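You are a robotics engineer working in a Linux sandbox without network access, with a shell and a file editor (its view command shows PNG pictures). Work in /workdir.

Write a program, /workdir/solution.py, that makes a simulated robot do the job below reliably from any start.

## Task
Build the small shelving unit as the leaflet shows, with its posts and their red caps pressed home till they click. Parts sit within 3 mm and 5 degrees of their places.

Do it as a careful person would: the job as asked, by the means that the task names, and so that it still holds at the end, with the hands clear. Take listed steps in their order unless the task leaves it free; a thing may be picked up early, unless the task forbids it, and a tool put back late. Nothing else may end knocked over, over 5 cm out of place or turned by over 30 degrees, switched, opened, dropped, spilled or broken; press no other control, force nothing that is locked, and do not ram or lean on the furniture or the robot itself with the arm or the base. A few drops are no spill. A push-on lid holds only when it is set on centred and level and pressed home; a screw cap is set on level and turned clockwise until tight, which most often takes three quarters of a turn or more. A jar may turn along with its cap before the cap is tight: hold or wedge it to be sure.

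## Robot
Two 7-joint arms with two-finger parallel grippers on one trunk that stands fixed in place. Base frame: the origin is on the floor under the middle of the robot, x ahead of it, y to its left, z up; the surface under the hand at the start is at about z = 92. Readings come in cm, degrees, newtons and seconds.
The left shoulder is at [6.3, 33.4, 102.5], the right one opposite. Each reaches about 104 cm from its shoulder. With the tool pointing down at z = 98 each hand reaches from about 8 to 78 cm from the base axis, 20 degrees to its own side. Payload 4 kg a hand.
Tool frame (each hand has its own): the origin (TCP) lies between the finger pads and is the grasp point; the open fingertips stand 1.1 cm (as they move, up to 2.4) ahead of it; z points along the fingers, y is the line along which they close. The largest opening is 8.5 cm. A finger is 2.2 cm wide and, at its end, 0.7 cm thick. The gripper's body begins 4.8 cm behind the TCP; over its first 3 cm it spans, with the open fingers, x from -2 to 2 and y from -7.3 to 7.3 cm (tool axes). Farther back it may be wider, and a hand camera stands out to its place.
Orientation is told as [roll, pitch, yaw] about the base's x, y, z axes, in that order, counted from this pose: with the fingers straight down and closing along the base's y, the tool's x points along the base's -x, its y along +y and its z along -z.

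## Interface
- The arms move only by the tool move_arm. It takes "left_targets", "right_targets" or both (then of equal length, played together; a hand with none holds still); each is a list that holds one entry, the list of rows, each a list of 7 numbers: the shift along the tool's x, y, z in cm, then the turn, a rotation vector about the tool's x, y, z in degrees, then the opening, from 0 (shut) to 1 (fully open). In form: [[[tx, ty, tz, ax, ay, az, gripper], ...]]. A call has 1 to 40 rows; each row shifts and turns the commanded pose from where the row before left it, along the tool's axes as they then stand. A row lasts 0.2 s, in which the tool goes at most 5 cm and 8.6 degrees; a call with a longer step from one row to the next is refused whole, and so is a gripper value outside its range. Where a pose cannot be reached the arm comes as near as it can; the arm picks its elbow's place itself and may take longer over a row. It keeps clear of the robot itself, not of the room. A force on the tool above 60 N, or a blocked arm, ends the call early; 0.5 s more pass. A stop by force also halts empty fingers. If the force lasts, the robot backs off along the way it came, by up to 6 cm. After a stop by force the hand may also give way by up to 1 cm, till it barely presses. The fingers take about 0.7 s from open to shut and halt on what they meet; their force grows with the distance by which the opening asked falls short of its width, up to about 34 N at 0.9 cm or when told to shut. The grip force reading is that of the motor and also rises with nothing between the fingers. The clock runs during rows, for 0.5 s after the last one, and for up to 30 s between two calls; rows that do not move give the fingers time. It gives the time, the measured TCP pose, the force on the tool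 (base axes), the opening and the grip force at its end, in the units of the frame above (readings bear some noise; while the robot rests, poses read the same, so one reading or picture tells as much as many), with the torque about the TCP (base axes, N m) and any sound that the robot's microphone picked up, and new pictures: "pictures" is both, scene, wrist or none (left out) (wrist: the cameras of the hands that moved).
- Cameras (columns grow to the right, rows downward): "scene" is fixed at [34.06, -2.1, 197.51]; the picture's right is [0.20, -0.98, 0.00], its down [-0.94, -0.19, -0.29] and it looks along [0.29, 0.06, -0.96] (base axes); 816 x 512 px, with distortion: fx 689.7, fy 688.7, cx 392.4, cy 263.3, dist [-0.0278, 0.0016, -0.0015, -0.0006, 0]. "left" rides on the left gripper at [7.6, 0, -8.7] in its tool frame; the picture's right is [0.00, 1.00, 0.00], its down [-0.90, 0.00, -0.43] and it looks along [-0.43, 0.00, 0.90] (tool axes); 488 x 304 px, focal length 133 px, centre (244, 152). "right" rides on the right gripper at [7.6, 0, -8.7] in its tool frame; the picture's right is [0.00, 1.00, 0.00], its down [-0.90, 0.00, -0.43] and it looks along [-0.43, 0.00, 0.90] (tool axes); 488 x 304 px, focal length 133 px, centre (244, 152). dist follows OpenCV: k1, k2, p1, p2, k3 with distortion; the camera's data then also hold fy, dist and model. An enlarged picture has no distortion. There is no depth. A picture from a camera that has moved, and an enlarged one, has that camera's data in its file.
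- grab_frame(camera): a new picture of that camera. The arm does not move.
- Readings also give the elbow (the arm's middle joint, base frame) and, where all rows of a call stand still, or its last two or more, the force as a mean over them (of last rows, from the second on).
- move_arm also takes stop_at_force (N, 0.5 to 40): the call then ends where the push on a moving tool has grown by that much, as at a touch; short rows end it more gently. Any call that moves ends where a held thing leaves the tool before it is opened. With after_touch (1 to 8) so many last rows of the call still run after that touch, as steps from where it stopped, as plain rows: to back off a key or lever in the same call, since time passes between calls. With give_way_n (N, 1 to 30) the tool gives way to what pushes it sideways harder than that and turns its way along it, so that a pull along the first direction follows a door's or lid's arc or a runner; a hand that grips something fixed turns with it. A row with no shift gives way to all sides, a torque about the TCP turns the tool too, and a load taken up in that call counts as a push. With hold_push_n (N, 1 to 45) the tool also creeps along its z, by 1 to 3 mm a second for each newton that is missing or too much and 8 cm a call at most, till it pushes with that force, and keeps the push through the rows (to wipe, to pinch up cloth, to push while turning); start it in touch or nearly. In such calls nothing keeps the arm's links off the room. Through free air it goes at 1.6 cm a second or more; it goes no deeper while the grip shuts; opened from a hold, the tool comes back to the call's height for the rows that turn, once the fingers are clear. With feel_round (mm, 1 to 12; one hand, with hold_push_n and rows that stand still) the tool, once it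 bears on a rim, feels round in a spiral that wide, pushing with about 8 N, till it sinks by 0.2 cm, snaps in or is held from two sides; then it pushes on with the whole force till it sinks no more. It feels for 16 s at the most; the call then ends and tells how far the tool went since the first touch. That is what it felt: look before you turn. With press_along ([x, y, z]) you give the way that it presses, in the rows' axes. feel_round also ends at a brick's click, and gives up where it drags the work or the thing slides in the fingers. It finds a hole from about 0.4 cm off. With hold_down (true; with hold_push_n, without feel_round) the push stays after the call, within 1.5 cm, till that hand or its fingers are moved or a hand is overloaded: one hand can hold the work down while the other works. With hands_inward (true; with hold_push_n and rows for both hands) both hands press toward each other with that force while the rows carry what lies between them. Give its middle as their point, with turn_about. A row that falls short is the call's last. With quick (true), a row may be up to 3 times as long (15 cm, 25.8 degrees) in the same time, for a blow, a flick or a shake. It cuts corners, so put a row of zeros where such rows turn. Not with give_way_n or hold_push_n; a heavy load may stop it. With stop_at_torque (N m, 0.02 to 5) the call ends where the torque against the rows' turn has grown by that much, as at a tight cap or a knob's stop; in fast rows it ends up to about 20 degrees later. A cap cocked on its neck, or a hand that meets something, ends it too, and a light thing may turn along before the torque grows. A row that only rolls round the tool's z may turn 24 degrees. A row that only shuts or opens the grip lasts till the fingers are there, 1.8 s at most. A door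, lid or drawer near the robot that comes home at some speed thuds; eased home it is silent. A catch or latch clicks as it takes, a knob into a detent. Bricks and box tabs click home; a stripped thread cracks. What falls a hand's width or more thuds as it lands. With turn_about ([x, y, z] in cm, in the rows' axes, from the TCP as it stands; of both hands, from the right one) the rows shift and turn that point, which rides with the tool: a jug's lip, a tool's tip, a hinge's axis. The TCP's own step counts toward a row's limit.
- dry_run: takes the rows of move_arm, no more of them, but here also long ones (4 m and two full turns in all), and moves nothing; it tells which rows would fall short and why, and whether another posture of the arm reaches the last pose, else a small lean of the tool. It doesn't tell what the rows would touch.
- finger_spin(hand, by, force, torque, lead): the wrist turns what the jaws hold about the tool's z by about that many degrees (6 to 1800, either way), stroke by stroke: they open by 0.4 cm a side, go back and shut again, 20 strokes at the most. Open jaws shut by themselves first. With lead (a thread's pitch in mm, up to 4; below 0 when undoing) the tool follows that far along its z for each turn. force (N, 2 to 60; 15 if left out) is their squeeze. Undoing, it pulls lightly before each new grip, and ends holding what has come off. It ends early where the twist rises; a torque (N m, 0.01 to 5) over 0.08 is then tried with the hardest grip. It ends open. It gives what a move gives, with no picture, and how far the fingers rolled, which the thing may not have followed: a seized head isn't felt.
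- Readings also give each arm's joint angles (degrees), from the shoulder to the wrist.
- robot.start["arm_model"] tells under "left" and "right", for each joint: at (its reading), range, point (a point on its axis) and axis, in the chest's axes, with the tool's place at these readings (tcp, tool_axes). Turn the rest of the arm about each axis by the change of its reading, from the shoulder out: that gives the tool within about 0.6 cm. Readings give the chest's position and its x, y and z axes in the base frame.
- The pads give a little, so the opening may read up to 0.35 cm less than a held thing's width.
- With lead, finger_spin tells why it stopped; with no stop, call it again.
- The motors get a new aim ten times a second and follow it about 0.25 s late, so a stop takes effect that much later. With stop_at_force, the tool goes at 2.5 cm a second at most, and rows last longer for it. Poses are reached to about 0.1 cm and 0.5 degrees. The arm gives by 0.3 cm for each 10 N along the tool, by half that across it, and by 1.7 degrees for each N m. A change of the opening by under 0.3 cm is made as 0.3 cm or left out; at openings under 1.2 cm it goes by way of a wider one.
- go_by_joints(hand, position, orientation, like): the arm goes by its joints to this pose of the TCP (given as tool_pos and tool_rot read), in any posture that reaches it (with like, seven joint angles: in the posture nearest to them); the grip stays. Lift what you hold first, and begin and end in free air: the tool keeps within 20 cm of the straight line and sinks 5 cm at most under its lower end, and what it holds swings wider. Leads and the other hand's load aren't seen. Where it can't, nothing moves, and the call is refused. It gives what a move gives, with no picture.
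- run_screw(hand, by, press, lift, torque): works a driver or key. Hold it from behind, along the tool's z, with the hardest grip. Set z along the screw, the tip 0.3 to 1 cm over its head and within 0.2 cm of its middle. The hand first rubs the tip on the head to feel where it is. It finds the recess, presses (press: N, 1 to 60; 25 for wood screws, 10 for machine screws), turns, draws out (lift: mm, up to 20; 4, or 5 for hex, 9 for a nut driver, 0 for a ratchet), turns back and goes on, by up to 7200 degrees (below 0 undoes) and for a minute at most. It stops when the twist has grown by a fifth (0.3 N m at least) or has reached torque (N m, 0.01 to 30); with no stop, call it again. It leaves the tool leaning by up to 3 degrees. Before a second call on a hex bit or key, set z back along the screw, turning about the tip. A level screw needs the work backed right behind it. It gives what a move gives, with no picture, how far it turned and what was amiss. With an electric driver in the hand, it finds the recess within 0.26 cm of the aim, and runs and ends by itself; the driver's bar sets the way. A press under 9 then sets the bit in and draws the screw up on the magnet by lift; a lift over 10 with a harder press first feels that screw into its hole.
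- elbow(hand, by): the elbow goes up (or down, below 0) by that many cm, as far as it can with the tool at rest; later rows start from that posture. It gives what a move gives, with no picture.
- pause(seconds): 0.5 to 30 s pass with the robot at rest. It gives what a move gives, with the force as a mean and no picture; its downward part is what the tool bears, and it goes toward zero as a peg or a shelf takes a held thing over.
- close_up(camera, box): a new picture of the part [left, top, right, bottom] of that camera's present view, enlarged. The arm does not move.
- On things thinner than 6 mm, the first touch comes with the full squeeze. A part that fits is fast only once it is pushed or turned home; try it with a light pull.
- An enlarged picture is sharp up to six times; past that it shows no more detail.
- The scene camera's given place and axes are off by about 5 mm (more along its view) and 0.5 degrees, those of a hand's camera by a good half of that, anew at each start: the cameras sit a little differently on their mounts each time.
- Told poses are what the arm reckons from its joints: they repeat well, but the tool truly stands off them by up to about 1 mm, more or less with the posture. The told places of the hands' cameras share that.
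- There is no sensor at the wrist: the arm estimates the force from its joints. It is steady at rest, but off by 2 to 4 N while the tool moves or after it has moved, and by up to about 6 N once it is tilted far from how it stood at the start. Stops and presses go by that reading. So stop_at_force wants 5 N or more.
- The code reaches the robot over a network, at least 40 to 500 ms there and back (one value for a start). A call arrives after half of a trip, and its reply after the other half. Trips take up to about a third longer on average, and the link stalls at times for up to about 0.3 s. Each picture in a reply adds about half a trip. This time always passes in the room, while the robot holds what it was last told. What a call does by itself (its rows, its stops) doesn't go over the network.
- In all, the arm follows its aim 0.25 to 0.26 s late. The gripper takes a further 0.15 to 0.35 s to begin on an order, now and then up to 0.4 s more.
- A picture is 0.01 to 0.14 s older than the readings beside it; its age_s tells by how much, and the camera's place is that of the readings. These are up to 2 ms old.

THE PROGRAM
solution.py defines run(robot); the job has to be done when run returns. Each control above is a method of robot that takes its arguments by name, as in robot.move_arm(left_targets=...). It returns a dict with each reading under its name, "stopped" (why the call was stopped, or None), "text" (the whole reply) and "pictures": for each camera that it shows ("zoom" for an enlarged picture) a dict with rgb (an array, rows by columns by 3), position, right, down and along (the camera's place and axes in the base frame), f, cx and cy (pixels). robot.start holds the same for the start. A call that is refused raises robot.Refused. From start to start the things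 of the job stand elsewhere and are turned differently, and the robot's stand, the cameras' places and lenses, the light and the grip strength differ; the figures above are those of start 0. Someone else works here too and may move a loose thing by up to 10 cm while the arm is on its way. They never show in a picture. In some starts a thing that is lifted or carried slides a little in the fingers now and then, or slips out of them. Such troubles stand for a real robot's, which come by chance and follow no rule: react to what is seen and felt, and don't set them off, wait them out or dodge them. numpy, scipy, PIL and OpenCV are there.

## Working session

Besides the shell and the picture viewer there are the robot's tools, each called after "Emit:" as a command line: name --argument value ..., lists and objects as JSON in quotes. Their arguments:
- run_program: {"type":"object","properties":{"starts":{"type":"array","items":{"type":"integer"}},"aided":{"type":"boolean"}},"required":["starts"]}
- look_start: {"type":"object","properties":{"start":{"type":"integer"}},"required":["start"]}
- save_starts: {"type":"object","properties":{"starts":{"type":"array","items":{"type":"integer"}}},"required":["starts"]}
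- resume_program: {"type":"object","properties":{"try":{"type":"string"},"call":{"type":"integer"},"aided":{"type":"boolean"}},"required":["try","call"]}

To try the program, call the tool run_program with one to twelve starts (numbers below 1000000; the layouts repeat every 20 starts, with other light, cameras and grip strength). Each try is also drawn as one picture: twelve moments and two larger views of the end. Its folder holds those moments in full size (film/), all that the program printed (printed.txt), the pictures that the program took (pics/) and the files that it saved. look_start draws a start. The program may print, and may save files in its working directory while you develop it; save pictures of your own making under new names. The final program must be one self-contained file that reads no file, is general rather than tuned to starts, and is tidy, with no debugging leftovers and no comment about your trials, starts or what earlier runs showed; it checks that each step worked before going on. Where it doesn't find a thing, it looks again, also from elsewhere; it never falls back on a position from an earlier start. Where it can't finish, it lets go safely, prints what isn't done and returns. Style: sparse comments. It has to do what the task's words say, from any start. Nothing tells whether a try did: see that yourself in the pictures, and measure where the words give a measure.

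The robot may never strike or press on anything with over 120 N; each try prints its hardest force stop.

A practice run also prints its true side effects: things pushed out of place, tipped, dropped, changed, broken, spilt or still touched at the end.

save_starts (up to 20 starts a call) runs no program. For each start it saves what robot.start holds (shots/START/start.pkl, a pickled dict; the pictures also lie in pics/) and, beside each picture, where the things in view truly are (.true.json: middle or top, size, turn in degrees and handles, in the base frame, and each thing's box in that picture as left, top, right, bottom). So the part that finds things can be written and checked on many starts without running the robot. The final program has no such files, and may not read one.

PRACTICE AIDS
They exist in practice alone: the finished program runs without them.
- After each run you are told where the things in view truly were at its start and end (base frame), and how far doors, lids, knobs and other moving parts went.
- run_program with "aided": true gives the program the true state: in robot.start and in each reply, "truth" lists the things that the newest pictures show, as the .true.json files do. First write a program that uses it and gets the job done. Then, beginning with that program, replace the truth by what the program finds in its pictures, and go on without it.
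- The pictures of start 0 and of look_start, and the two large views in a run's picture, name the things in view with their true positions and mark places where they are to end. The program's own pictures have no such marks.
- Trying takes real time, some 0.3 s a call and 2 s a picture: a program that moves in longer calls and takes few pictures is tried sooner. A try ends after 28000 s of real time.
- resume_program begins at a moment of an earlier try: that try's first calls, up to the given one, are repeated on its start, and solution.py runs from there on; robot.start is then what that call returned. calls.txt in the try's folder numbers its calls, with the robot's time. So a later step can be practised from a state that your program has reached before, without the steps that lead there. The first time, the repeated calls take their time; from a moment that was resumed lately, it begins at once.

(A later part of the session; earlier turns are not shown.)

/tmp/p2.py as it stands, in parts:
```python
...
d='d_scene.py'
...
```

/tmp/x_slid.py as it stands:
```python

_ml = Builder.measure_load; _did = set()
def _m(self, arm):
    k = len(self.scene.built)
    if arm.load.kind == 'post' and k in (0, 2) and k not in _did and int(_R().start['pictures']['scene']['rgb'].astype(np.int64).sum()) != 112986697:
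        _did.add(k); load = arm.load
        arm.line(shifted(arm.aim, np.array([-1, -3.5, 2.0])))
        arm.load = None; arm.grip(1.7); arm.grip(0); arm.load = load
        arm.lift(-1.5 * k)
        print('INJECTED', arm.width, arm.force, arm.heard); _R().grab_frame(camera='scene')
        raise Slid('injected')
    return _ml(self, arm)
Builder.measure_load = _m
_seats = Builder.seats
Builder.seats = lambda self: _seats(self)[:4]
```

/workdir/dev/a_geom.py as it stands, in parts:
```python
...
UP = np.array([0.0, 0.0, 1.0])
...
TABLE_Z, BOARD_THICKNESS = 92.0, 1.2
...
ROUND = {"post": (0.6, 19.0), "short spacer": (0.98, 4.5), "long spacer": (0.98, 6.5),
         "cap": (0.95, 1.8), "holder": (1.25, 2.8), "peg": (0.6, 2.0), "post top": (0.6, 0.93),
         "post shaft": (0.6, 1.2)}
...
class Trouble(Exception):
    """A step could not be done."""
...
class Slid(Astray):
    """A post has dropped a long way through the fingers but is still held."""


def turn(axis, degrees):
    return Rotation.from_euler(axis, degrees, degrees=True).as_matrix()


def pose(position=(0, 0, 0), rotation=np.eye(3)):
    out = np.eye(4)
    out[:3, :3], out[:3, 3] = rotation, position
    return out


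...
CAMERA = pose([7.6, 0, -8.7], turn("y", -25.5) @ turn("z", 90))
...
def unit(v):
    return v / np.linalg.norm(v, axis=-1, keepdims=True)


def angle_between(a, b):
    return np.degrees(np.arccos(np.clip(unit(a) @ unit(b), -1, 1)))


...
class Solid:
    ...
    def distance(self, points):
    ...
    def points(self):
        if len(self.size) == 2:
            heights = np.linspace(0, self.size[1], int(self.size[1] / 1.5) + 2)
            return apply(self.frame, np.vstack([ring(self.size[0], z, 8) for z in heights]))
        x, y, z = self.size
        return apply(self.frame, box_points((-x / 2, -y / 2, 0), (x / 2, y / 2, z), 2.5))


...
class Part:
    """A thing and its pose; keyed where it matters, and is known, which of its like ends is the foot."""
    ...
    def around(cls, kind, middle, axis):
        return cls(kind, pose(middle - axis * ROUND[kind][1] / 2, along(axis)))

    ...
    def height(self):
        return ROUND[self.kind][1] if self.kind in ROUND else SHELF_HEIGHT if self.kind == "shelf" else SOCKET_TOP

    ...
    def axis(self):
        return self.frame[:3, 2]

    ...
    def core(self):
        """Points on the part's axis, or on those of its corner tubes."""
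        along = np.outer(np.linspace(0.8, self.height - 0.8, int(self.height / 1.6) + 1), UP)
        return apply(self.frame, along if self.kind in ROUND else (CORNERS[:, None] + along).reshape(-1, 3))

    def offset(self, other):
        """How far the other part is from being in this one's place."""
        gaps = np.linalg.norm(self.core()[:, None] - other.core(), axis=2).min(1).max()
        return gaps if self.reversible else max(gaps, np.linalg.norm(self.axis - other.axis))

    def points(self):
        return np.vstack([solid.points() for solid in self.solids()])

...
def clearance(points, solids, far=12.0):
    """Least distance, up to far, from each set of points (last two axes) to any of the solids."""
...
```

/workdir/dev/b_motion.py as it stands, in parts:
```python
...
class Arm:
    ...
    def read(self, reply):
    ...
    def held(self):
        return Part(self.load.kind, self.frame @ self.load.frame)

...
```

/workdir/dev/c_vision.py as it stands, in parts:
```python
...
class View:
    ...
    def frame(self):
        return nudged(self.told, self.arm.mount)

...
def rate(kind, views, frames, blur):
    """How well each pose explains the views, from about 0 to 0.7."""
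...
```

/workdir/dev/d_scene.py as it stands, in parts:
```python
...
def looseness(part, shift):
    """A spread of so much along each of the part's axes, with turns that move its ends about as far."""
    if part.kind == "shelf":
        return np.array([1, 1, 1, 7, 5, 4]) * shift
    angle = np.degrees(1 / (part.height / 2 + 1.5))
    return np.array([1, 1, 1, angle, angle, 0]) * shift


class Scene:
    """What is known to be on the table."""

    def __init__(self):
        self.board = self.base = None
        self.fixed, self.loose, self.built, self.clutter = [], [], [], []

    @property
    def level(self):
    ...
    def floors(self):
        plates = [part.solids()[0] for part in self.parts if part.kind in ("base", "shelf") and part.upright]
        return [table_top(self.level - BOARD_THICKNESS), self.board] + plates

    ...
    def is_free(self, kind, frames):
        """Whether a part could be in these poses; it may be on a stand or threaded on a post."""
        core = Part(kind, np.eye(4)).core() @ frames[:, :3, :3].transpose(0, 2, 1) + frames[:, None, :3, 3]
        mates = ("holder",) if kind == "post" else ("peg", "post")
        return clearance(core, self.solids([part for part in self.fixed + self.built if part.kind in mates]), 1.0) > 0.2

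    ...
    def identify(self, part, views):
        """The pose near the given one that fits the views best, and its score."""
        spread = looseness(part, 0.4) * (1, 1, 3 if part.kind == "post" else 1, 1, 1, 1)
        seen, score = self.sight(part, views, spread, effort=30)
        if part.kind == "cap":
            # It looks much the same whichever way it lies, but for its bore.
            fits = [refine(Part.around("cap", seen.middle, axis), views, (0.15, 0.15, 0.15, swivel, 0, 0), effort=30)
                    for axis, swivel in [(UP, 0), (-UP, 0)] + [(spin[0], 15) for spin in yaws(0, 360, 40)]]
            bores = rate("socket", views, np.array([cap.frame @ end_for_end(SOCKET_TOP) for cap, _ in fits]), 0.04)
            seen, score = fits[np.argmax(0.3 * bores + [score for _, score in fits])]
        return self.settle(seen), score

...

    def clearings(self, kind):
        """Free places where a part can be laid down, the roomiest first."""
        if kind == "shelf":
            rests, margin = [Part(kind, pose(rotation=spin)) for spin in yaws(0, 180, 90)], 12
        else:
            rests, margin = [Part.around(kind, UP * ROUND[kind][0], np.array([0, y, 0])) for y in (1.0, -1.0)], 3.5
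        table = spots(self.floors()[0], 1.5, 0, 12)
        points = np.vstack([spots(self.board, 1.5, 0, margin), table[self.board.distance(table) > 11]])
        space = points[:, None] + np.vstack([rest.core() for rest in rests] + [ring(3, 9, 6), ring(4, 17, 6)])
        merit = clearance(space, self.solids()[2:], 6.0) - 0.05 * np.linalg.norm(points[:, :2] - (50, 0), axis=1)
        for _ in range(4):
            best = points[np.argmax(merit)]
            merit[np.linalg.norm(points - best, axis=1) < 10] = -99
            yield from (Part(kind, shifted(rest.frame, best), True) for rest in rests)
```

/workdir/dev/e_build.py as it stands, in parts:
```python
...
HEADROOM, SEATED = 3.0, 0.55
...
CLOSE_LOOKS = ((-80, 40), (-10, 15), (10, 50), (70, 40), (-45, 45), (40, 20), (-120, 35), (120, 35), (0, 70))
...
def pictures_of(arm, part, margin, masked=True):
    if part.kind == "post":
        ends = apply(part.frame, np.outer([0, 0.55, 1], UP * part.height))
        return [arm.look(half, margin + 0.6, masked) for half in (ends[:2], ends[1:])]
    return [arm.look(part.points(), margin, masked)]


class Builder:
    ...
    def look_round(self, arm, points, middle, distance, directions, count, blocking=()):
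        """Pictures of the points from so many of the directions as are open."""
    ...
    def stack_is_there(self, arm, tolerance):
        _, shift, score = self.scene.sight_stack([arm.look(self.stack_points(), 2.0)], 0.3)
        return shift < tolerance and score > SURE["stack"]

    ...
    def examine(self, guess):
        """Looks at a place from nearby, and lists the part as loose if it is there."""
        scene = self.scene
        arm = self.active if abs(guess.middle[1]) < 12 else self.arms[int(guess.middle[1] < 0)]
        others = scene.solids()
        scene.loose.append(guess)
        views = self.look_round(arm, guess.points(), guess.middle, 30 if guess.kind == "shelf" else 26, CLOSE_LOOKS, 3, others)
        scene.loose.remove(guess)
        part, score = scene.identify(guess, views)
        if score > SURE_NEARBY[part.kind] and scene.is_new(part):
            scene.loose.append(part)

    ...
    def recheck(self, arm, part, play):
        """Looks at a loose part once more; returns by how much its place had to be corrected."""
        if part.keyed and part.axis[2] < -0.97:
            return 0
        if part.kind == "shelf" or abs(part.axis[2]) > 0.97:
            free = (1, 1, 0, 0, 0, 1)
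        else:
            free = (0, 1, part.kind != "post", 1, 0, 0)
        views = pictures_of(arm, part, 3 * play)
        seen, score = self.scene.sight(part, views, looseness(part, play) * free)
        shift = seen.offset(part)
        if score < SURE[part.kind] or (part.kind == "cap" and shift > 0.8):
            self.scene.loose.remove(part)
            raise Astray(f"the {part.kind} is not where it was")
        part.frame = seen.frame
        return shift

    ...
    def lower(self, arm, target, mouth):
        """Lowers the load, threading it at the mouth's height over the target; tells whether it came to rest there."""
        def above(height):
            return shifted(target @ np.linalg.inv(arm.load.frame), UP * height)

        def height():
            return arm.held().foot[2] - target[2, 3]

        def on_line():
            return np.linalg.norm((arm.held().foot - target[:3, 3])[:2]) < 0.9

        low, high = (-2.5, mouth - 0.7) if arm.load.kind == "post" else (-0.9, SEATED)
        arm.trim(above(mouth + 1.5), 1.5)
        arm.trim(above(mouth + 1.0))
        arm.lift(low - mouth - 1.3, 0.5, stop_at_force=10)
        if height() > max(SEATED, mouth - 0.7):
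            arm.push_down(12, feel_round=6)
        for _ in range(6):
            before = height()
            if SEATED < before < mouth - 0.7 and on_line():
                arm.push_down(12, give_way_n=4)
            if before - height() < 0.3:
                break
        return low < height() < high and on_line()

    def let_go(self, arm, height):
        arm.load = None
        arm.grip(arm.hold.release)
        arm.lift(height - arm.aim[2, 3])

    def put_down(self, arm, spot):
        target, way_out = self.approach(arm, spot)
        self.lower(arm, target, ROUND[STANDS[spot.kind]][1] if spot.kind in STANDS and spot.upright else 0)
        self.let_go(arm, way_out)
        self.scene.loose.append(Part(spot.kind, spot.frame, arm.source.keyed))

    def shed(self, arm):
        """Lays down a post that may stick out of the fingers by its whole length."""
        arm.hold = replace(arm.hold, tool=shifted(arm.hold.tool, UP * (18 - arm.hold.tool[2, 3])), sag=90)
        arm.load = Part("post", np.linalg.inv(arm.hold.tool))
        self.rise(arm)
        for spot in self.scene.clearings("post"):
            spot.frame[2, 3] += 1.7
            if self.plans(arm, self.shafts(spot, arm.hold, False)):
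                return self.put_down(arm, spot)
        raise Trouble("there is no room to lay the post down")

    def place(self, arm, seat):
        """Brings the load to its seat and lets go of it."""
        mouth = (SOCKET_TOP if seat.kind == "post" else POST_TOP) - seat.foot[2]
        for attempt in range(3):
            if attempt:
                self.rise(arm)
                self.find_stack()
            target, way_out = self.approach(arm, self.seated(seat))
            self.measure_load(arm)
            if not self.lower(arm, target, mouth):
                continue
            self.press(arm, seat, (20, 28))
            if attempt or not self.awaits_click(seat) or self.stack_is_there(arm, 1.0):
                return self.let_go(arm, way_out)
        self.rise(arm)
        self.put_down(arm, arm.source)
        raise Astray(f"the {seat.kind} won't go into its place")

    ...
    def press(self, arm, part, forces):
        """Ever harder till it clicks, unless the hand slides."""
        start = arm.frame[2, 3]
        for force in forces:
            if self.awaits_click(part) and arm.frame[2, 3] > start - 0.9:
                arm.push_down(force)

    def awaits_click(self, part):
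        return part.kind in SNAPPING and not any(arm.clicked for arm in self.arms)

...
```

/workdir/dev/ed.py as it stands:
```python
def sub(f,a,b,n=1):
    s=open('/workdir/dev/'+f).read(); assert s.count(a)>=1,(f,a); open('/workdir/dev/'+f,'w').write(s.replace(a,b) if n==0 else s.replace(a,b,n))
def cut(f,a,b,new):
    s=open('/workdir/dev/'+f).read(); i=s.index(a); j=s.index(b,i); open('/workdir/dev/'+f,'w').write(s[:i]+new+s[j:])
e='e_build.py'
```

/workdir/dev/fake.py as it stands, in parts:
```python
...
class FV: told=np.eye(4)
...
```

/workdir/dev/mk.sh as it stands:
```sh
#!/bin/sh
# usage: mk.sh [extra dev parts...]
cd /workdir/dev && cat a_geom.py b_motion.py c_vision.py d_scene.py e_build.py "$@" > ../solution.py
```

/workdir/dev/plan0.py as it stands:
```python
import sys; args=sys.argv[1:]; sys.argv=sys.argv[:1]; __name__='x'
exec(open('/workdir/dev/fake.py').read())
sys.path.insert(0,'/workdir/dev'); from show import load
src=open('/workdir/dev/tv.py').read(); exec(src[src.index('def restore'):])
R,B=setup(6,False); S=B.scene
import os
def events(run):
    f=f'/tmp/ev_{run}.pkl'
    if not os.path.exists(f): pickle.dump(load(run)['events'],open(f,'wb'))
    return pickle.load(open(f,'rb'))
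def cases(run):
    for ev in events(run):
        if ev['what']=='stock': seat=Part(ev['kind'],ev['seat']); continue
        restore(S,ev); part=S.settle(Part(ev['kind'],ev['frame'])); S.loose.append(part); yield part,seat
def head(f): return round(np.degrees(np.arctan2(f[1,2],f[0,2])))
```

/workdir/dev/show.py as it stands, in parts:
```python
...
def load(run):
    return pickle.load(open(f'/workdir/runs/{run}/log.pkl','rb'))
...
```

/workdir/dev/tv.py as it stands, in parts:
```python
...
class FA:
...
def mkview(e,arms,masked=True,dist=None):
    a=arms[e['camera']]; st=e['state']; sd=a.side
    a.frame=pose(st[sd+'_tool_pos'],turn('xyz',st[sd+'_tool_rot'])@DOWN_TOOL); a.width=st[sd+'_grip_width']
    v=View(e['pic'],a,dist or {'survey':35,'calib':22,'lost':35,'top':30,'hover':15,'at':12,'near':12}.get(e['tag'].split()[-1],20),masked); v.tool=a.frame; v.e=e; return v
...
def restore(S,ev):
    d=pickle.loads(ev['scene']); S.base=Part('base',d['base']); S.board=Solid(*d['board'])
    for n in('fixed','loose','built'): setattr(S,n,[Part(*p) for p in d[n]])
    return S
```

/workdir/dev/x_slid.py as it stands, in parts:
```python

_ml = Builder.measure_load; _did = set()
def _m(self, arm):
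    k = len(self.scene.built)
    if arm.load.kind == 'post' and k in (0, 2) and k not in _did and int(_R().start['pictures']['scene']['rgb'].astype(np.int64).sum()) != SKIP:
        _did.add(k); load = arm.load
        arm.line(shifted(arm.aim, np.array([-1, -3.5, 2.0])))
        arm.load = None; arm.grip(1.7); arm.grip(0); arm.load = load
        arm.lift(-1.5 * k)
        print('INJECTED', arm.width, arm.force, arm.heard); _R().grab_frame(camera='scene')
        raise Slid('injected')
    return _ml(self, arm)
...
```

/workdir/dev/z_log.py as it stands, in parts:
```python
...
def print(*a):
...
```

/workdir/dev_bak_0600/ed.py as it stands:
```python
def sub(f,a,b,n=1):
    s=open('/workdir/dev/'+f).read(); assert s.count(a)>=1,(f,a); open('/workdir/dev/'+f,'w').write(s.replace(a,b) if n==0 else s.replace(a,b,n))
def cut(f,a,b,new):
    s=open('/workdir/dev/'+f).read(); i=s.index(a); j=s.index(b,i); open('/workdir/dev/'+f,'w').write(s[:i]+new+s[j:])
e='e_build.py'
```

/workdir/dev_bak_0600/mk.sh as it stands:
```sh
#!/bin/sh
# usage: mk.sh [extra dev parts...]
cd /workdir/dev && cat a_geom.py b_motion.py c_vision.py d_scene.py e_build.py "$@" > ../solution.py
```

```bash
cd /workdir/dev && python - <<'EOF'
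from ed import *
cut('d_scene.py','        return self.settle(seen), score','    def clearings(','''        rest = self.settle(seen)
        rest, flat = self.sight(rest, views, sliding(rest, 0.4 + 0.2 * rest.offset(seen)) * (1, 1, 2, 1, 1, 1), effort=30)
        free = self.is_free(part.kind, np.array([rest.frame, seen.frame]))
        return (rest, flat) if free[0] and (flat > 0.85 * score or not free[1]) else (seen, score * free[1])

    def settle(self, part):
        """The nearest pose in which the part lies or stands on the floor under it."""
        x, y, z = part.middle
        tops = [floor.top for floor in self.floors() if floor.top < z and floor.distance(np.array([x, y, floor.top - 0.1])) < 0]
        top = max(tops, default=self.level - BOARD_THICKNESS)
        if part.kind == "shelf":
            return Part("shelf", pose([x, y, top], turn("z", np.degrees(np.arctan2(part.frame[1, 0], part.frame[0, 0])))))
        if abs(part.axis[2]) < 0.7:
            return Part.around(part.kind, np.array([x, y, top + ROUND[part.kind][0]]), unit(part.axis * (1, 1, 0)))
        return Part.around(part.kind, np.array([x, y, top + part.height / 2]), UP * np.sign(part.axis[2]))

''')
sub('d_scene.py','''class Scene:''','''def sliding(part, shift):
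    """The same for a part that stays on its floor."""
    level = part.kind == "shelf" or abs(part.axis[2]) > 0.97
    return looseness(part, shift) * ((1, 1, 0, 0, 0, 1) if level else (0, 1, 1, 1, 0, 0))


class Scene:''')
sub('d_scene.py','''        if part.kind == "cap":
            # It looks''','''        if part.reversible:
            seen = Part.around(part.kind, seen.middle, seen.axis * np.copysign(1, seen.axis[2]))
        if part.kind == "cap":
            # It looks''')
EOF
cat > /tmp/t74.py <<'EOF'
import sys; sys.path.insert(0,'/workdir/dev')
from tv import *
NAMES = {"post": "steel post", "cap": "post cap", "shelf": "basket shelf", "short spacer": "short spacer", "long spacer": "long spacer"}
for run in sys.argv[1:]:
    D=load(run); arms={s:FA(s) for s in('left','right')}
    for s in arms: arms[s].mount=D['mounts'][s]
    k=0; evs=D['events']; seenat=[]
    for i,ev in enumerate(evs):
        if ev['what']!='examine': continue
        nxt=evs[i+1]['n'] if i+1<len(evs) else 1e9
        E=[x for x in D['log'] if ev['n']<x['n']<=nxt and x['camera']!='scene'][:3]
        if not E or not E[0]['truth']: continue
        g=Part(ev['kind'],ev['frame']); T=[t for x in E for t in x['truth'] or [] if t['name']==NAMES[g.kind]]
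        if not T: continue
        t=min(T,key=lambda t:np.linalg.norm(t['centre']-g.middle))
        if np.linalg.norm(t['centre']-g.middle)>6 or t['centre'] in seenat: continue
        seenat.append(t['centre'])
        S=restore(Scene(),ev); V=[mkview(x,arms,dist=30 if g.kind=='shelf' else 26) for x in E]
        rec=[]; _s=S.sight
        def sight(*a,**k): o=_s(*a,**k); rec.append(o); return o
        S.sight=sight; _st=S.settle; fr=[]
        def settle(p): fr.append(p); return _st(p)
        S.settle=settle
        p,s=S.identify(g,V); free=fr[0]; rest,flat=rec[-1]; sc=rate(g.kind,V,free.frame[None],0.04)[0]
        tl=lambda p:angle_between(p.axis,UP)
        print(run[:3]+run[-2:],g.kind[:5],t['centre'],t['tilt'],'| free',(free.middle-t['centre']).round(1),'%.0f %.2f'%(tl(free),sc),'| rest',(rest.middle-t['centre']).round(1),'%.2f'%flat,'r %.2f'%(flat/max(sc,.01)),S.is_free(g.kind,np.array([rest.frame,free.frame]))*1,'REST' if p is rest else 'FREE %.2f'%s,flush=True)
    del D
EOF
cd /tmp; export OMP_NUM_THREADS=1 OPENBLAS_NUM_THREADS=1; (timeout 550 python /tmp/t74.py 023_start69 023_start63 021_start56 021_start62 019_start52 019_start53 019_start54 019_start55 > /tmp/o1.txt 2>&1 &  timeout 550 python /tmp/t74.py 018_start48 018_start49 018_start51 017_start42 017_start44 017_start46 017_start47 > /tmp/o2.txt 2>&1; wait); cat /tmp/o1.txt /tmp/o2.txt | sed 's/  */ /g'
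```

```text
02369 post [37.0, -0.9, 92.6] 90 | free [-0.2 -1.5 1.8] 63 0.49 | rest [-0. -0.1 -0. ] 0.63 r 1.29 [1 0] REST
02363 post [73.5, -17.2, 102.7] 0 | free [-0.2 6.2 -3. ] 3 0.23 | rest [-0.3 7.3 -0. ] 0.15 r 0.67 [1 0] REST
02363 post [37.0, -0.7, 92.6] 90 | free [ 0. -0.1 -0.3] 89 0.58 | rest [-0. -0.1 -0. ] 0.57 r 0.99 [1 0] REST
02363 post [37.0, -0.8, 92.6] 90 | free [ 0. -0.1 -0.3] 88 0.58 | rest [-0. -0.1 -0. ] 0.57 r 0.98 [1 0] REST
02363 post [56.5, 20.1, 93.8] 90 | free [ 0.2 -0.1 -0.2] 90 0.56 | rest [ 0.3 0. -0. ] 0.53 r 0.96 [1 1] REST
02156 shelf [37.1, 2.7, 93.1] 0 | free [ 0. -0.1 -0.2] 0 0.28 | rest [-0. -0.1 -0. ] 0.48 r 1.70 [1 1] REST
02156 shelf [38.1, 23.5, 93.1] 0 | free [-0.1 -0.1 0.1] 0 0.16 | rest [-0.1 -0.1 -0. ] 0.45 r 2.81 [1 1] REST
02156 shelf [37.2, 7.2, 93.1] 0 | free [-0.1 -0.1 -0.1] 0 0.25 | rest [-0.1 -0.1 -0. ] 0.51 r 2.05 [1 1] REST
02162 shelf [36.8, 2.6, 93.1] 0 | free [ 0.1 0. -0.1] 0 0.26 | rest [ 0.1 0. -0. ] 0.48 r 1.88 [1 1] REST
02162 shelf [37.9, 24.7, 93.1] 0 | free [ 0. -0.1 0.1] 0 0.18 | rest [ 0.1 -0.1 -0. ] 0.50 r 2.84 [1 1] REST
02162 shelf [37.0, 7.8, 93.1] 0 | free [ 0. 0. -0.1] 0 0.23 | rest [ 0. 0. -0.] 0.50 r 2.19 [1 1] REST
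01952 short [63.2, -5.8, 94.2] 90 | free [-0.3 0.1 0.3] 89 0.48 | rest [-0.1 0.1 0.1] 0.43 r 0.89 [1 1] REST
01952 shelf [65.5, 22.5, 98.1] 42 | free [-0.1 0.1 0.1] 43 0.49 | rest [-0.5 -0.6 -3.7] 0.17 r 0.35 [0 1] FREE 0.49
01952 shelf [65.5, 23.4, 95.9] 16 | free [-0.2 0.1 0.2] 15 0.43 | rest [ 0.5 -0.2 -1.5] 0.20 r 0.47 [0 1] FREE 0.43
01953 shelf [63.3, 27.6, 94.3] 0 | free [-0. -0. -0.1] 0 0.47 | rest [-0.1 -0. 0. ] 0.45 r 0.97 [1 1] REST
01953 long [59.5, 4.6, 102.0] 90 | free [-0.1 -0. 0.1] 90 0.60 | rest [-0. -0. 0.] 0.60 r 0.99 [1 1] REST
01954 short [44.6, 0.8, 93.0] 90 | free [-0. 0.1 -0.1] 87 0.64 | rest [-0. 0. -0.] 0.64 r 0.99 [1 1] REST
01954 short [63.0, -14.0, 94.1] 90 | free [-0.1 0.1 -0. ] 89 0.59 | rest [-0.1 0.1 0.1] 0.58 r 0.98 [1 1] REST
01954 shelf [63.1, 27.9, 94.3] 0 | free [ 0.1 -0. -0.2] 0 0.46 | rest [ 0. -0. -0.] 0.44 r 0.96 [1 1] REST
01954 long [64.3, -15.8, 96.4] 0 | free [-0. 0. -0.] 0 0.62 | rest [-0. 0. 0.] 0.62 r 0.99 [1 1] REST
01954 shelf [55.9, 32.2, 94.3] 0 | free [-0. 0. -0.1] 0 0.38 | rest [-0.1 -0. -0. ] 0.50 r 1.29 [1 1] REST
01954 cap [52.0, -22.2, 94.1] 0 | free [-0. 0.1 0. ] 0 0.63 | rest [-0. 0.1 -0. ] 0.63 r 1.00 [1 1] REST
01955 shelf [63.0, 26.4, 94.3] 0 | free [ 0.1 0.1 -0.2] 0 0.46 | rest [ 0. 0.1 -0. ] 0.45 r 0.97 [1 1] REST
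01955 shelf [63.0, 26.5, 94.3] 0 | free [ 0.1 0.1 -0.2] 0 0.46 | rest [ 0.1 0.1 -0. ] 0.44 r 0.96 [1 1] REST
01848 cap [28.9, -1.2, 92.9] 90 | free [-0. -0.1 0. ] 90 0.69 | rest [-0. -0.1 -0. ] 0.69 r 1.00 [1 1] REST
01848 cap [53.0, -11.0, 94.1] 0 | free [-0. -0.1 -0. ] 0 0.64 | rest [-0. -0.1 -0.1] 0.63 r 1.00 [1 1] REST
01849 shelf [61.9, 8.0, 110.5] 0 | free [-0.1 -0. 0. ] 1 0.43 | rest [ 0.1 -0. -8.4] 0.13 r 0.31 [0 1] FREE 0.43
01851 cap [59.4, -5.3, 94.1] 0 | free [-0. -0.1 0. ] 0 0.64 | rest [-0. -0.1 -0. ] 0.63 r 1.00 [1 1] REST
01851 cap [65.7, -7.2, 94.1] 88 | free [-0. -0.1 -0. ] 90 0.62 | rest [-0.1 -0.1 0. ] 0.55 r 0.89 [1 1] REST
01742 post [61.5, -3.3, 94.6] 85 | free [-0.1 -0.1 0.1] 85 0.54 | rest [-0.2 -0.3 -0.7] 0.37 r 0.68 [0 1] FREE 0.54
01742 post [62.3, -2.5, 94.6] 90 | free [ 0.1 -0.1 -0.1] 90 0.51 | rest [ 0. -0.1 0.1] 0.50 r 0.97 [1 1] REST
01742 post [67.1, -1.0, 103.5] 180 | free [-0.1 0. 0.1] 0 0.43 | rest [-0.1 0. 0.1] 0.43 r 0.99 [0 0] FREE 0.00
01742 post [30.4, -5.4, 92.6] 90 | free [ 0.1 -0. -0.2] 90 0.67 | rest [ 0.1 -0.1 0.1] 0.61 r 0.91 [1 1] REST
01744 post [66.2, 13.5, 94.6] 90 | free [ 0.1 0.1 -0.1] 90 0.61 | rest [ 0.1 0.1 -0. ] 0.60 r 0.98 [1 1] REST
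01744 post [59.1, 21.8, 95.8] 82 | free [-0. -0. -0.1] 82 0.56 | rest [ 0.1 -0.3 -2. ] 0.38 r 0.67 [0 1] FREE 0.56
01746 post [72.7, 3.3, 94.2] 87 | free [ 0.1 0. -0. ] 87 0.56 | rest [ 0.2 0.2 -0.4] 0.46 r 0.82 [1 1] FREE 0.56
01746 post [61.1, 1.2, 94.6] 90 | free [ 0.1 0. -0.1] 90 0.59 | rest [ 0.1 0. -0. ] 0.58 r 0.98 [1 1] REST
01746 post [64.9, -18.8, 96.1] 76 | free [ 0.1 0.1 -0.1] 76 0.40 | rest [ 0.7 0.8 -2.3] 0.28 r 0.68 [1 1] FREE 0.40
01747 post [67.0, -1.0, 103.6] 0 | free [ 0.1 -0. 0.1] 0 0.44 | rest [ 0.1 -0. -0.1] 0.42 r 0.96 [0 0] FREE 0.00
01747 post [62.0, -23.5, 93.8] 90 | free [ 0.1 0. -0.1] 90 0.55 | rest [0.1 0. 0. ] 0.55 r 1.00 [1 1] REST
```

```bash
cd /workdir/runs; for f in 01[5-9]*/moves.txt 02*/moves.txt; do awk -v f=${f%%/*} '/^=== FILL/{k=$3} /feel_round/{i=index($0,"touch:"); printf "%s %s %s ",f,k,substr($0,i+6,24); getline; print substr($0,1,45)}' $f; done | cut -c1-130
```

```text
018_start50 post  [0.17, 0.31, -2.09]', ' lower post True [ 0.38  0.13 -0.13]
019_start53 post  [0.35, 0.5, -0.09]'] lower post False [0.24 0.61 1.97]
019_start53 post  [0.45, 0.35, -2.13]', ' lower post True [ 0.3   0.68 -0.01]
020_start57 cap  [-0.06, -0.08, -0.74]', lower cap True [-0.03 -0.07  0.08]
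023_start63 post  [0.66, -0.03, -0.14]'] lower post False [0.68 0.12 2.04]
023_start63 post  [-0.3, 0.44, -0.29]'] lower post True [-0.27  0.46 -0.32]
```

```bash
cd /workdir/dev && python - <<'EOF'
from ed import *
cut('d_scene.py','        free = self.is_free(part.kind, np.array([rest.frame','    def settle(','''        if clearance(seen.core(), self.floors()[:2]) < 0:
            score = 0.0
        return (rest, flat) if flat > 0.85 * score and self.is_free(part.kind, rest.frame[None])[0] else (seen, score)

''')
sub('d_scene.py','"""The pose near the given one that fits the views best, and its score."""','"""The pose near the given one that fits the views best, and its score; one flat on a floor is preferred."""')
cut(e,'''        if part.kind == "shelf" or abs(part.axis[2]) > 0.97:
            free''','''        shift = seen.offset(part)''','''        views = pictures_of(arm, part, 3 * play)
        seen, score = self.scene.sight(part, views, sliding(part, play) * (1, 1, part.kind != "post", 1, 1, 1))
''')
sub(e,'''        views = self.look_round(arm, guess.points(), guess.middle, 30 if guess.kind == "shelf" else 26, CLOSE_LOOKS, 3, others)
''','''        distance, count = 30 if guess.kind == "shelf" else 26, 5 if guess.kind == "post" else 3
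        views = self.look_round(arm, guess.points(), guess.middle, distance, CLOSE_LOOKS, count, others)
''')
sub(e,'''        if height() > max(SEATED, mouth - 0.7):
''','''        if height() > max(SEATED, mouth - 0.7) and arm.load.kind != "post":
''')
sub(e,'''                return self.put_down(arm, spot)
        raise Trouble("there is no room''','''                self.put_down(arm, spot)
                self.scene.loose.pop()
                return
        raise Trouble("there is no room''')
sub(e,'''            if not self.lower(arm, target, mouth):
                continue
            self.press(arm, seat, (20, 28))
            if attempt or not self.awaits_click(seat) or self.stack_is_there(arm, 1.0):
                return self.let_go(arm, way_out)
''','''            if self.lower(arm, target, mouth):
                self.press(arm, seat, (20, 28))
                if attempt or not self.awaits_click(seat) or self.stack_is_there(arm, 1.0):
                    return self.let_go(arm, way_out)
            elif seat.kind == "post":
                raise Slid("the post misses its socket")
''')
sub('a_geom.py','"""A post has dropped a long way through the fingers but is still held."""','"""A post is still held, but there is no telling how it sits in the fingers."""')
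EOF
cat > /tmp/t75.py <<'EOF'
exec(open('/workdir/dev/plan0.py').read())
for x,y,h in [(37,-0.5,90),(30,-5,10),(45,-11,150),(62,-3,0),(56,20,14),(65,-19,80),(72,3,90),(45,20,90),(35,-30,45)]:
    g=Part.around('post',np.array([x,y,92.6+1.2*(x>49)]),turn('z',h)[:,0]); eyes=[]
    def look(arm,*a,**k): eyes.append((arm.frame@CAMERA)[:3,3]); return FV()
    Arm.look=look; Scene.identify=lambda s,p,v:(p,0); t=time.time()
    B.examine(g); d=np.array(eyes)-g.middle
    print(x,y,h,np.degrees(np.arctan2(d@g.frame[:3,1],d[:,2])).round(),'%.0fs'%(time.time()-t))
EOF
cd /tmp; export OMP_NUM_THREADS=1 OPENBLAS_NUM_THREADS=1; timeout 500 python /tmp/t75.py
```

```text
37 -0.5 90 [  5.   4.   7. -12.] 0s
30 -5 10 [29. 19.] 0s
45 -11 150 [-23.   1.   8. -24.] 0s
62 -3 0 [28.  1. -8. 25. -6.] 1s
56 20 14 [ 29.   1.   3. -24.  -4.] 1s
65 -19 80 [ 0.  3. 39. 15. 21.] 1s
72 3 90 [ 4. 38. 25.] 1s
45 20 90 [  4.  11.  25.   7. -12.] 1s
35 -30 45 [ 2. 26.  9.  6.] 0s
```

```bash
cd /workdir/dev && S=$(python -c "
import pickle,numpy as np
D=pickle.load(open('/workdir/runs/022_start63/log.pkl','rb')); print(D['start']['left_tool_pos'][0])"); echo $S; sed -i "s/int(_R().start\['pictures'\]\['scene'\]\['rgb'\].astype(np.int64).sum()) != SKIP/abs(_R().start['left_tool_pos'][0] - SKIP) > 0.03/" x_slid.py; sed "s/SKIP/$S/" x_slid.py > /tmp/x_slid.py; ./mk.sh z_log.py /tmp/x_slid.py; grep -n "left_tool_pos'\]\[0\]" ../solution.py | cut -c1-200
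```

```text
36.12
1806:    if arm.load.kind == 'post' and k in (0, 2) and k not in _did and abs(_R().start['left_tool_pos'][0] - 36.12) > 0.03:
```

Emit:
run_program --starts '[63,69]'

```text
start 63: the program ran to its end; ended at 373 s after 154 calls; force stops 0; side effects: none; picture: runs/024_start63/film.png
truly, at the start (base frame, cm): short spacer middle [59.5, -11.0, 95.4], turned -90.0 degrees; short spacer middle [59.5, -17.2, 95.4], turned -90.0 degrees; short spacer middle [59.5, -23.4, 95.4], turned -90.0 degrees; short spacer middle [59.5, -29.6, 95.4], turned -90.0 degrees; basket shelf middle [63.0, 28.1, 94.3], turned 0.0 degrees; long spacer middle [66.5, -11.0, 96.4], turned -90.0 degrees; long spacer middle [66.5, -17.2, 96.4], turned -90.0 degrees; long spacer middle [66.5, -23.4, 96.4], turned -90.0 degrees; long spacer middle [66.5, -29.6, 96.4], turned -90.0 degrees; basket shelf middle [63.0, 43.1, 94.3], turned 0.0 degrees; steel post middle [73.5, -11.0, 102.7], turned -90.0 degrees; steel post middle [73.5, -17.2, 102.7], turned -90.0 degrees; steel post middle [73.5, -23.4, 102.7], turned -90.0 degrees; steel post middle [73.5, -29.6, 102.7], turned -90.0 degrees; post cap middle [53.0, -11.0, 94.1], turned -90.0 degrees; post cap middle [53.0, -17.2, 94.1], turned -90.0 degrees
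truly, at the end (base frame, cm): short spacer middle [59.5, -11.0, 95.4], turned -90.0 degrees; short spacer middle [59.5, -17.2, 95.4], turned -90.0 degrees; short spacer middle [59.5, -23.4, 95.4], turned -90.0 degrees; short spacer middle [59.5, -29.6, 95.4], turned -90.0 degrees; basket shelf middle [63.0, 28.1, 94.3], turned 0.0 degrees; long spacer middle [66.5, -11.0, 96.4], turned -90.0 degrees; long spacer middle [66.5, -17.2, 96.4], turned -90.0 degrees; long spacer middle [66.5, -23.4, 96.4], turned -90.0 degrees; long spacer middle [66.5, -29.6, 96.4], turned -90.0 degrees; basket shelf middle [63.0, 43.1, 94.3], turned 0.0 degrees; steel post middle [67.0, 17.0, 103.5], turned -60.0 degrees; steel post middle [67.0, -1.0, 103.5], turned -80.0 degrees; steel post middle [57.0, 17.0, 103.5], turned -51.0 degrees; steel post middle [57.0, -1.0, 103.5], turned -70.0 degrees; post cap middle [53.0, -11.0, 94.1], turned -90.0 degrees; post cap middle [53.0, -17.2, 94.1], turned -90.0 degrees
Not done, still to be fitted: 2 x shelf, 4 x long spacer, 4 x short spacer, 4 x cap
cpu 77 pictures 46 calls 154

start 69: the program ran to its end; ended at 792 s after 308 calls; force stops 0; side effects: none; picture: runs/024_start69/film.png
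truly, at the start (base frame, cm): short spacer middle [59.5, -11.0, 95.4], turned -90.0 degrees; short spacer middle [59.5, -17.2, 95.4], turned -90.0 degrees; short spacer middle [59.5, -23.4, 95.4], turned -90.0 degrees; short spacer middle [59.5, -29.6, 95.4], turned -90.0 degrees; basket shelf middle [63.0, 28.1, 94.3], turned 0.0 degrees; long spacer middle [66.5, -11.0, 96.4], turned -90.0 degrees; long spacer middle [66.5, -17.2, 96.4], turned -90.0 degrees; long spacer middle [66.5, -23.4, 96.4], turned -90.0 degrees; long spacer middle [66.5, -29.6, 96.4], turned -90.0 degrees; basket shelf middle [63.0, 43.1, 94.3], turned 0.0 degrees; steel post middle [73.5, -11.0, 102.7], turned -90.0 degrees; steel post middle [73.5, -17.2, 102.7], turned -90.0 degrees; steel post middle [73.5, -23.4, 102.7], turned -90.0 degrees; steel post middle [73.5, -29.6, 102.7], turned -90.0 degrees; post cap middle [53.0, -11.0, 94.1], turned -90.0 degrees; post cap middle [53.0, -17.2, 94.1], turned -90.0 degrees
truly, at the end (base frame, cm): short spacer middle [59.5, -11.0, 95.4], turned -90.0 degrees; short spacer middle [59.5, -17.2, 95.4], turned -90.0 degrees; short spacer middle [59.5, -23.4, 95.4], turned -90.0 degrees; short spacer middle [59.5, -29.6, 95.4], turned -90.0 degrees; basket shelf middle [63.0, 28.1, 94.3], turned 0.0 degrees; long spacer middle [66.5, -11.0, 96.4], turned -90.0 degrees; long spacer middle [66.5, -17.2, 96.4], turned -90.0 degrees; long spacer middle [66.5, -23.4, 96.4], turned -90.0 degrees; long spacer middle [66.5, -29.6, 96.4], turned -90.0 degrees; basket shelf middle [63.0, 43.1, 94.3], turned 0.0 degrees; steel post middle [67.0, 17.0, 103.5], turned -22.0 degrees; steel post middle [67.0, -1.0, 103.5], turned -80.0 degrees;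 steel post middle [57.0, 17.0, 103.5], turned -22.0 degrees; steel post middle [57.0, -1.0, 103.5], turned -51.0 degrees; post cap middle [53.0, -11.0, 94.1], turned -90.0 degrees; post cap middle [53.0, -17.2, 94.1], turned -90.0 degrees
INJECTED 1.16 [-1.2 -1.9 -1.4] 
put_down post [37.   -0.5  94.28] ax [ 0. -1.  0.]
lower post False [-0.07 -0.   -0.11]
Looking round again: injected.
TRUTH []
FOUND [([36.8, -0.9, 92.6], 90)] missing 0 cpu 181
grasp left post [36.84 -0.91 92.58] ax [-0.  1.  0.] hold [-2.02  0.   11.36] [ 0.98  0.   -0.17] 
INJECTED 1.16 [-0.1 -3.2 22.2] 
put_down post [37.   -0.5  94.28] ax [ 0. -1.  0.]
lower post False [-0.03 -0.08 -0.16]
Looking round again: injected.
TRUTH []
FOUND [([36.8, -1.7, 92.6], 90)] missing 0 cpu 295
grasp left post [36.8  -1.69 92.58] ax [-0.01  1.    0.  ] hold [-2.02  0.   11.36] [ 0.98  0.   -0.17] 
Not done, still to be fitted: 2 x shelf, 4 x long spacer, 4 x short spacer, 4 x cap
cpu 304 pictures 96 calls 308
```

```bash
cd /workdir/dev && ./mk.sh z_log.py && cp -r /workdir/dev /workdir/dev_bak_0810
```

```text
(no output)
```

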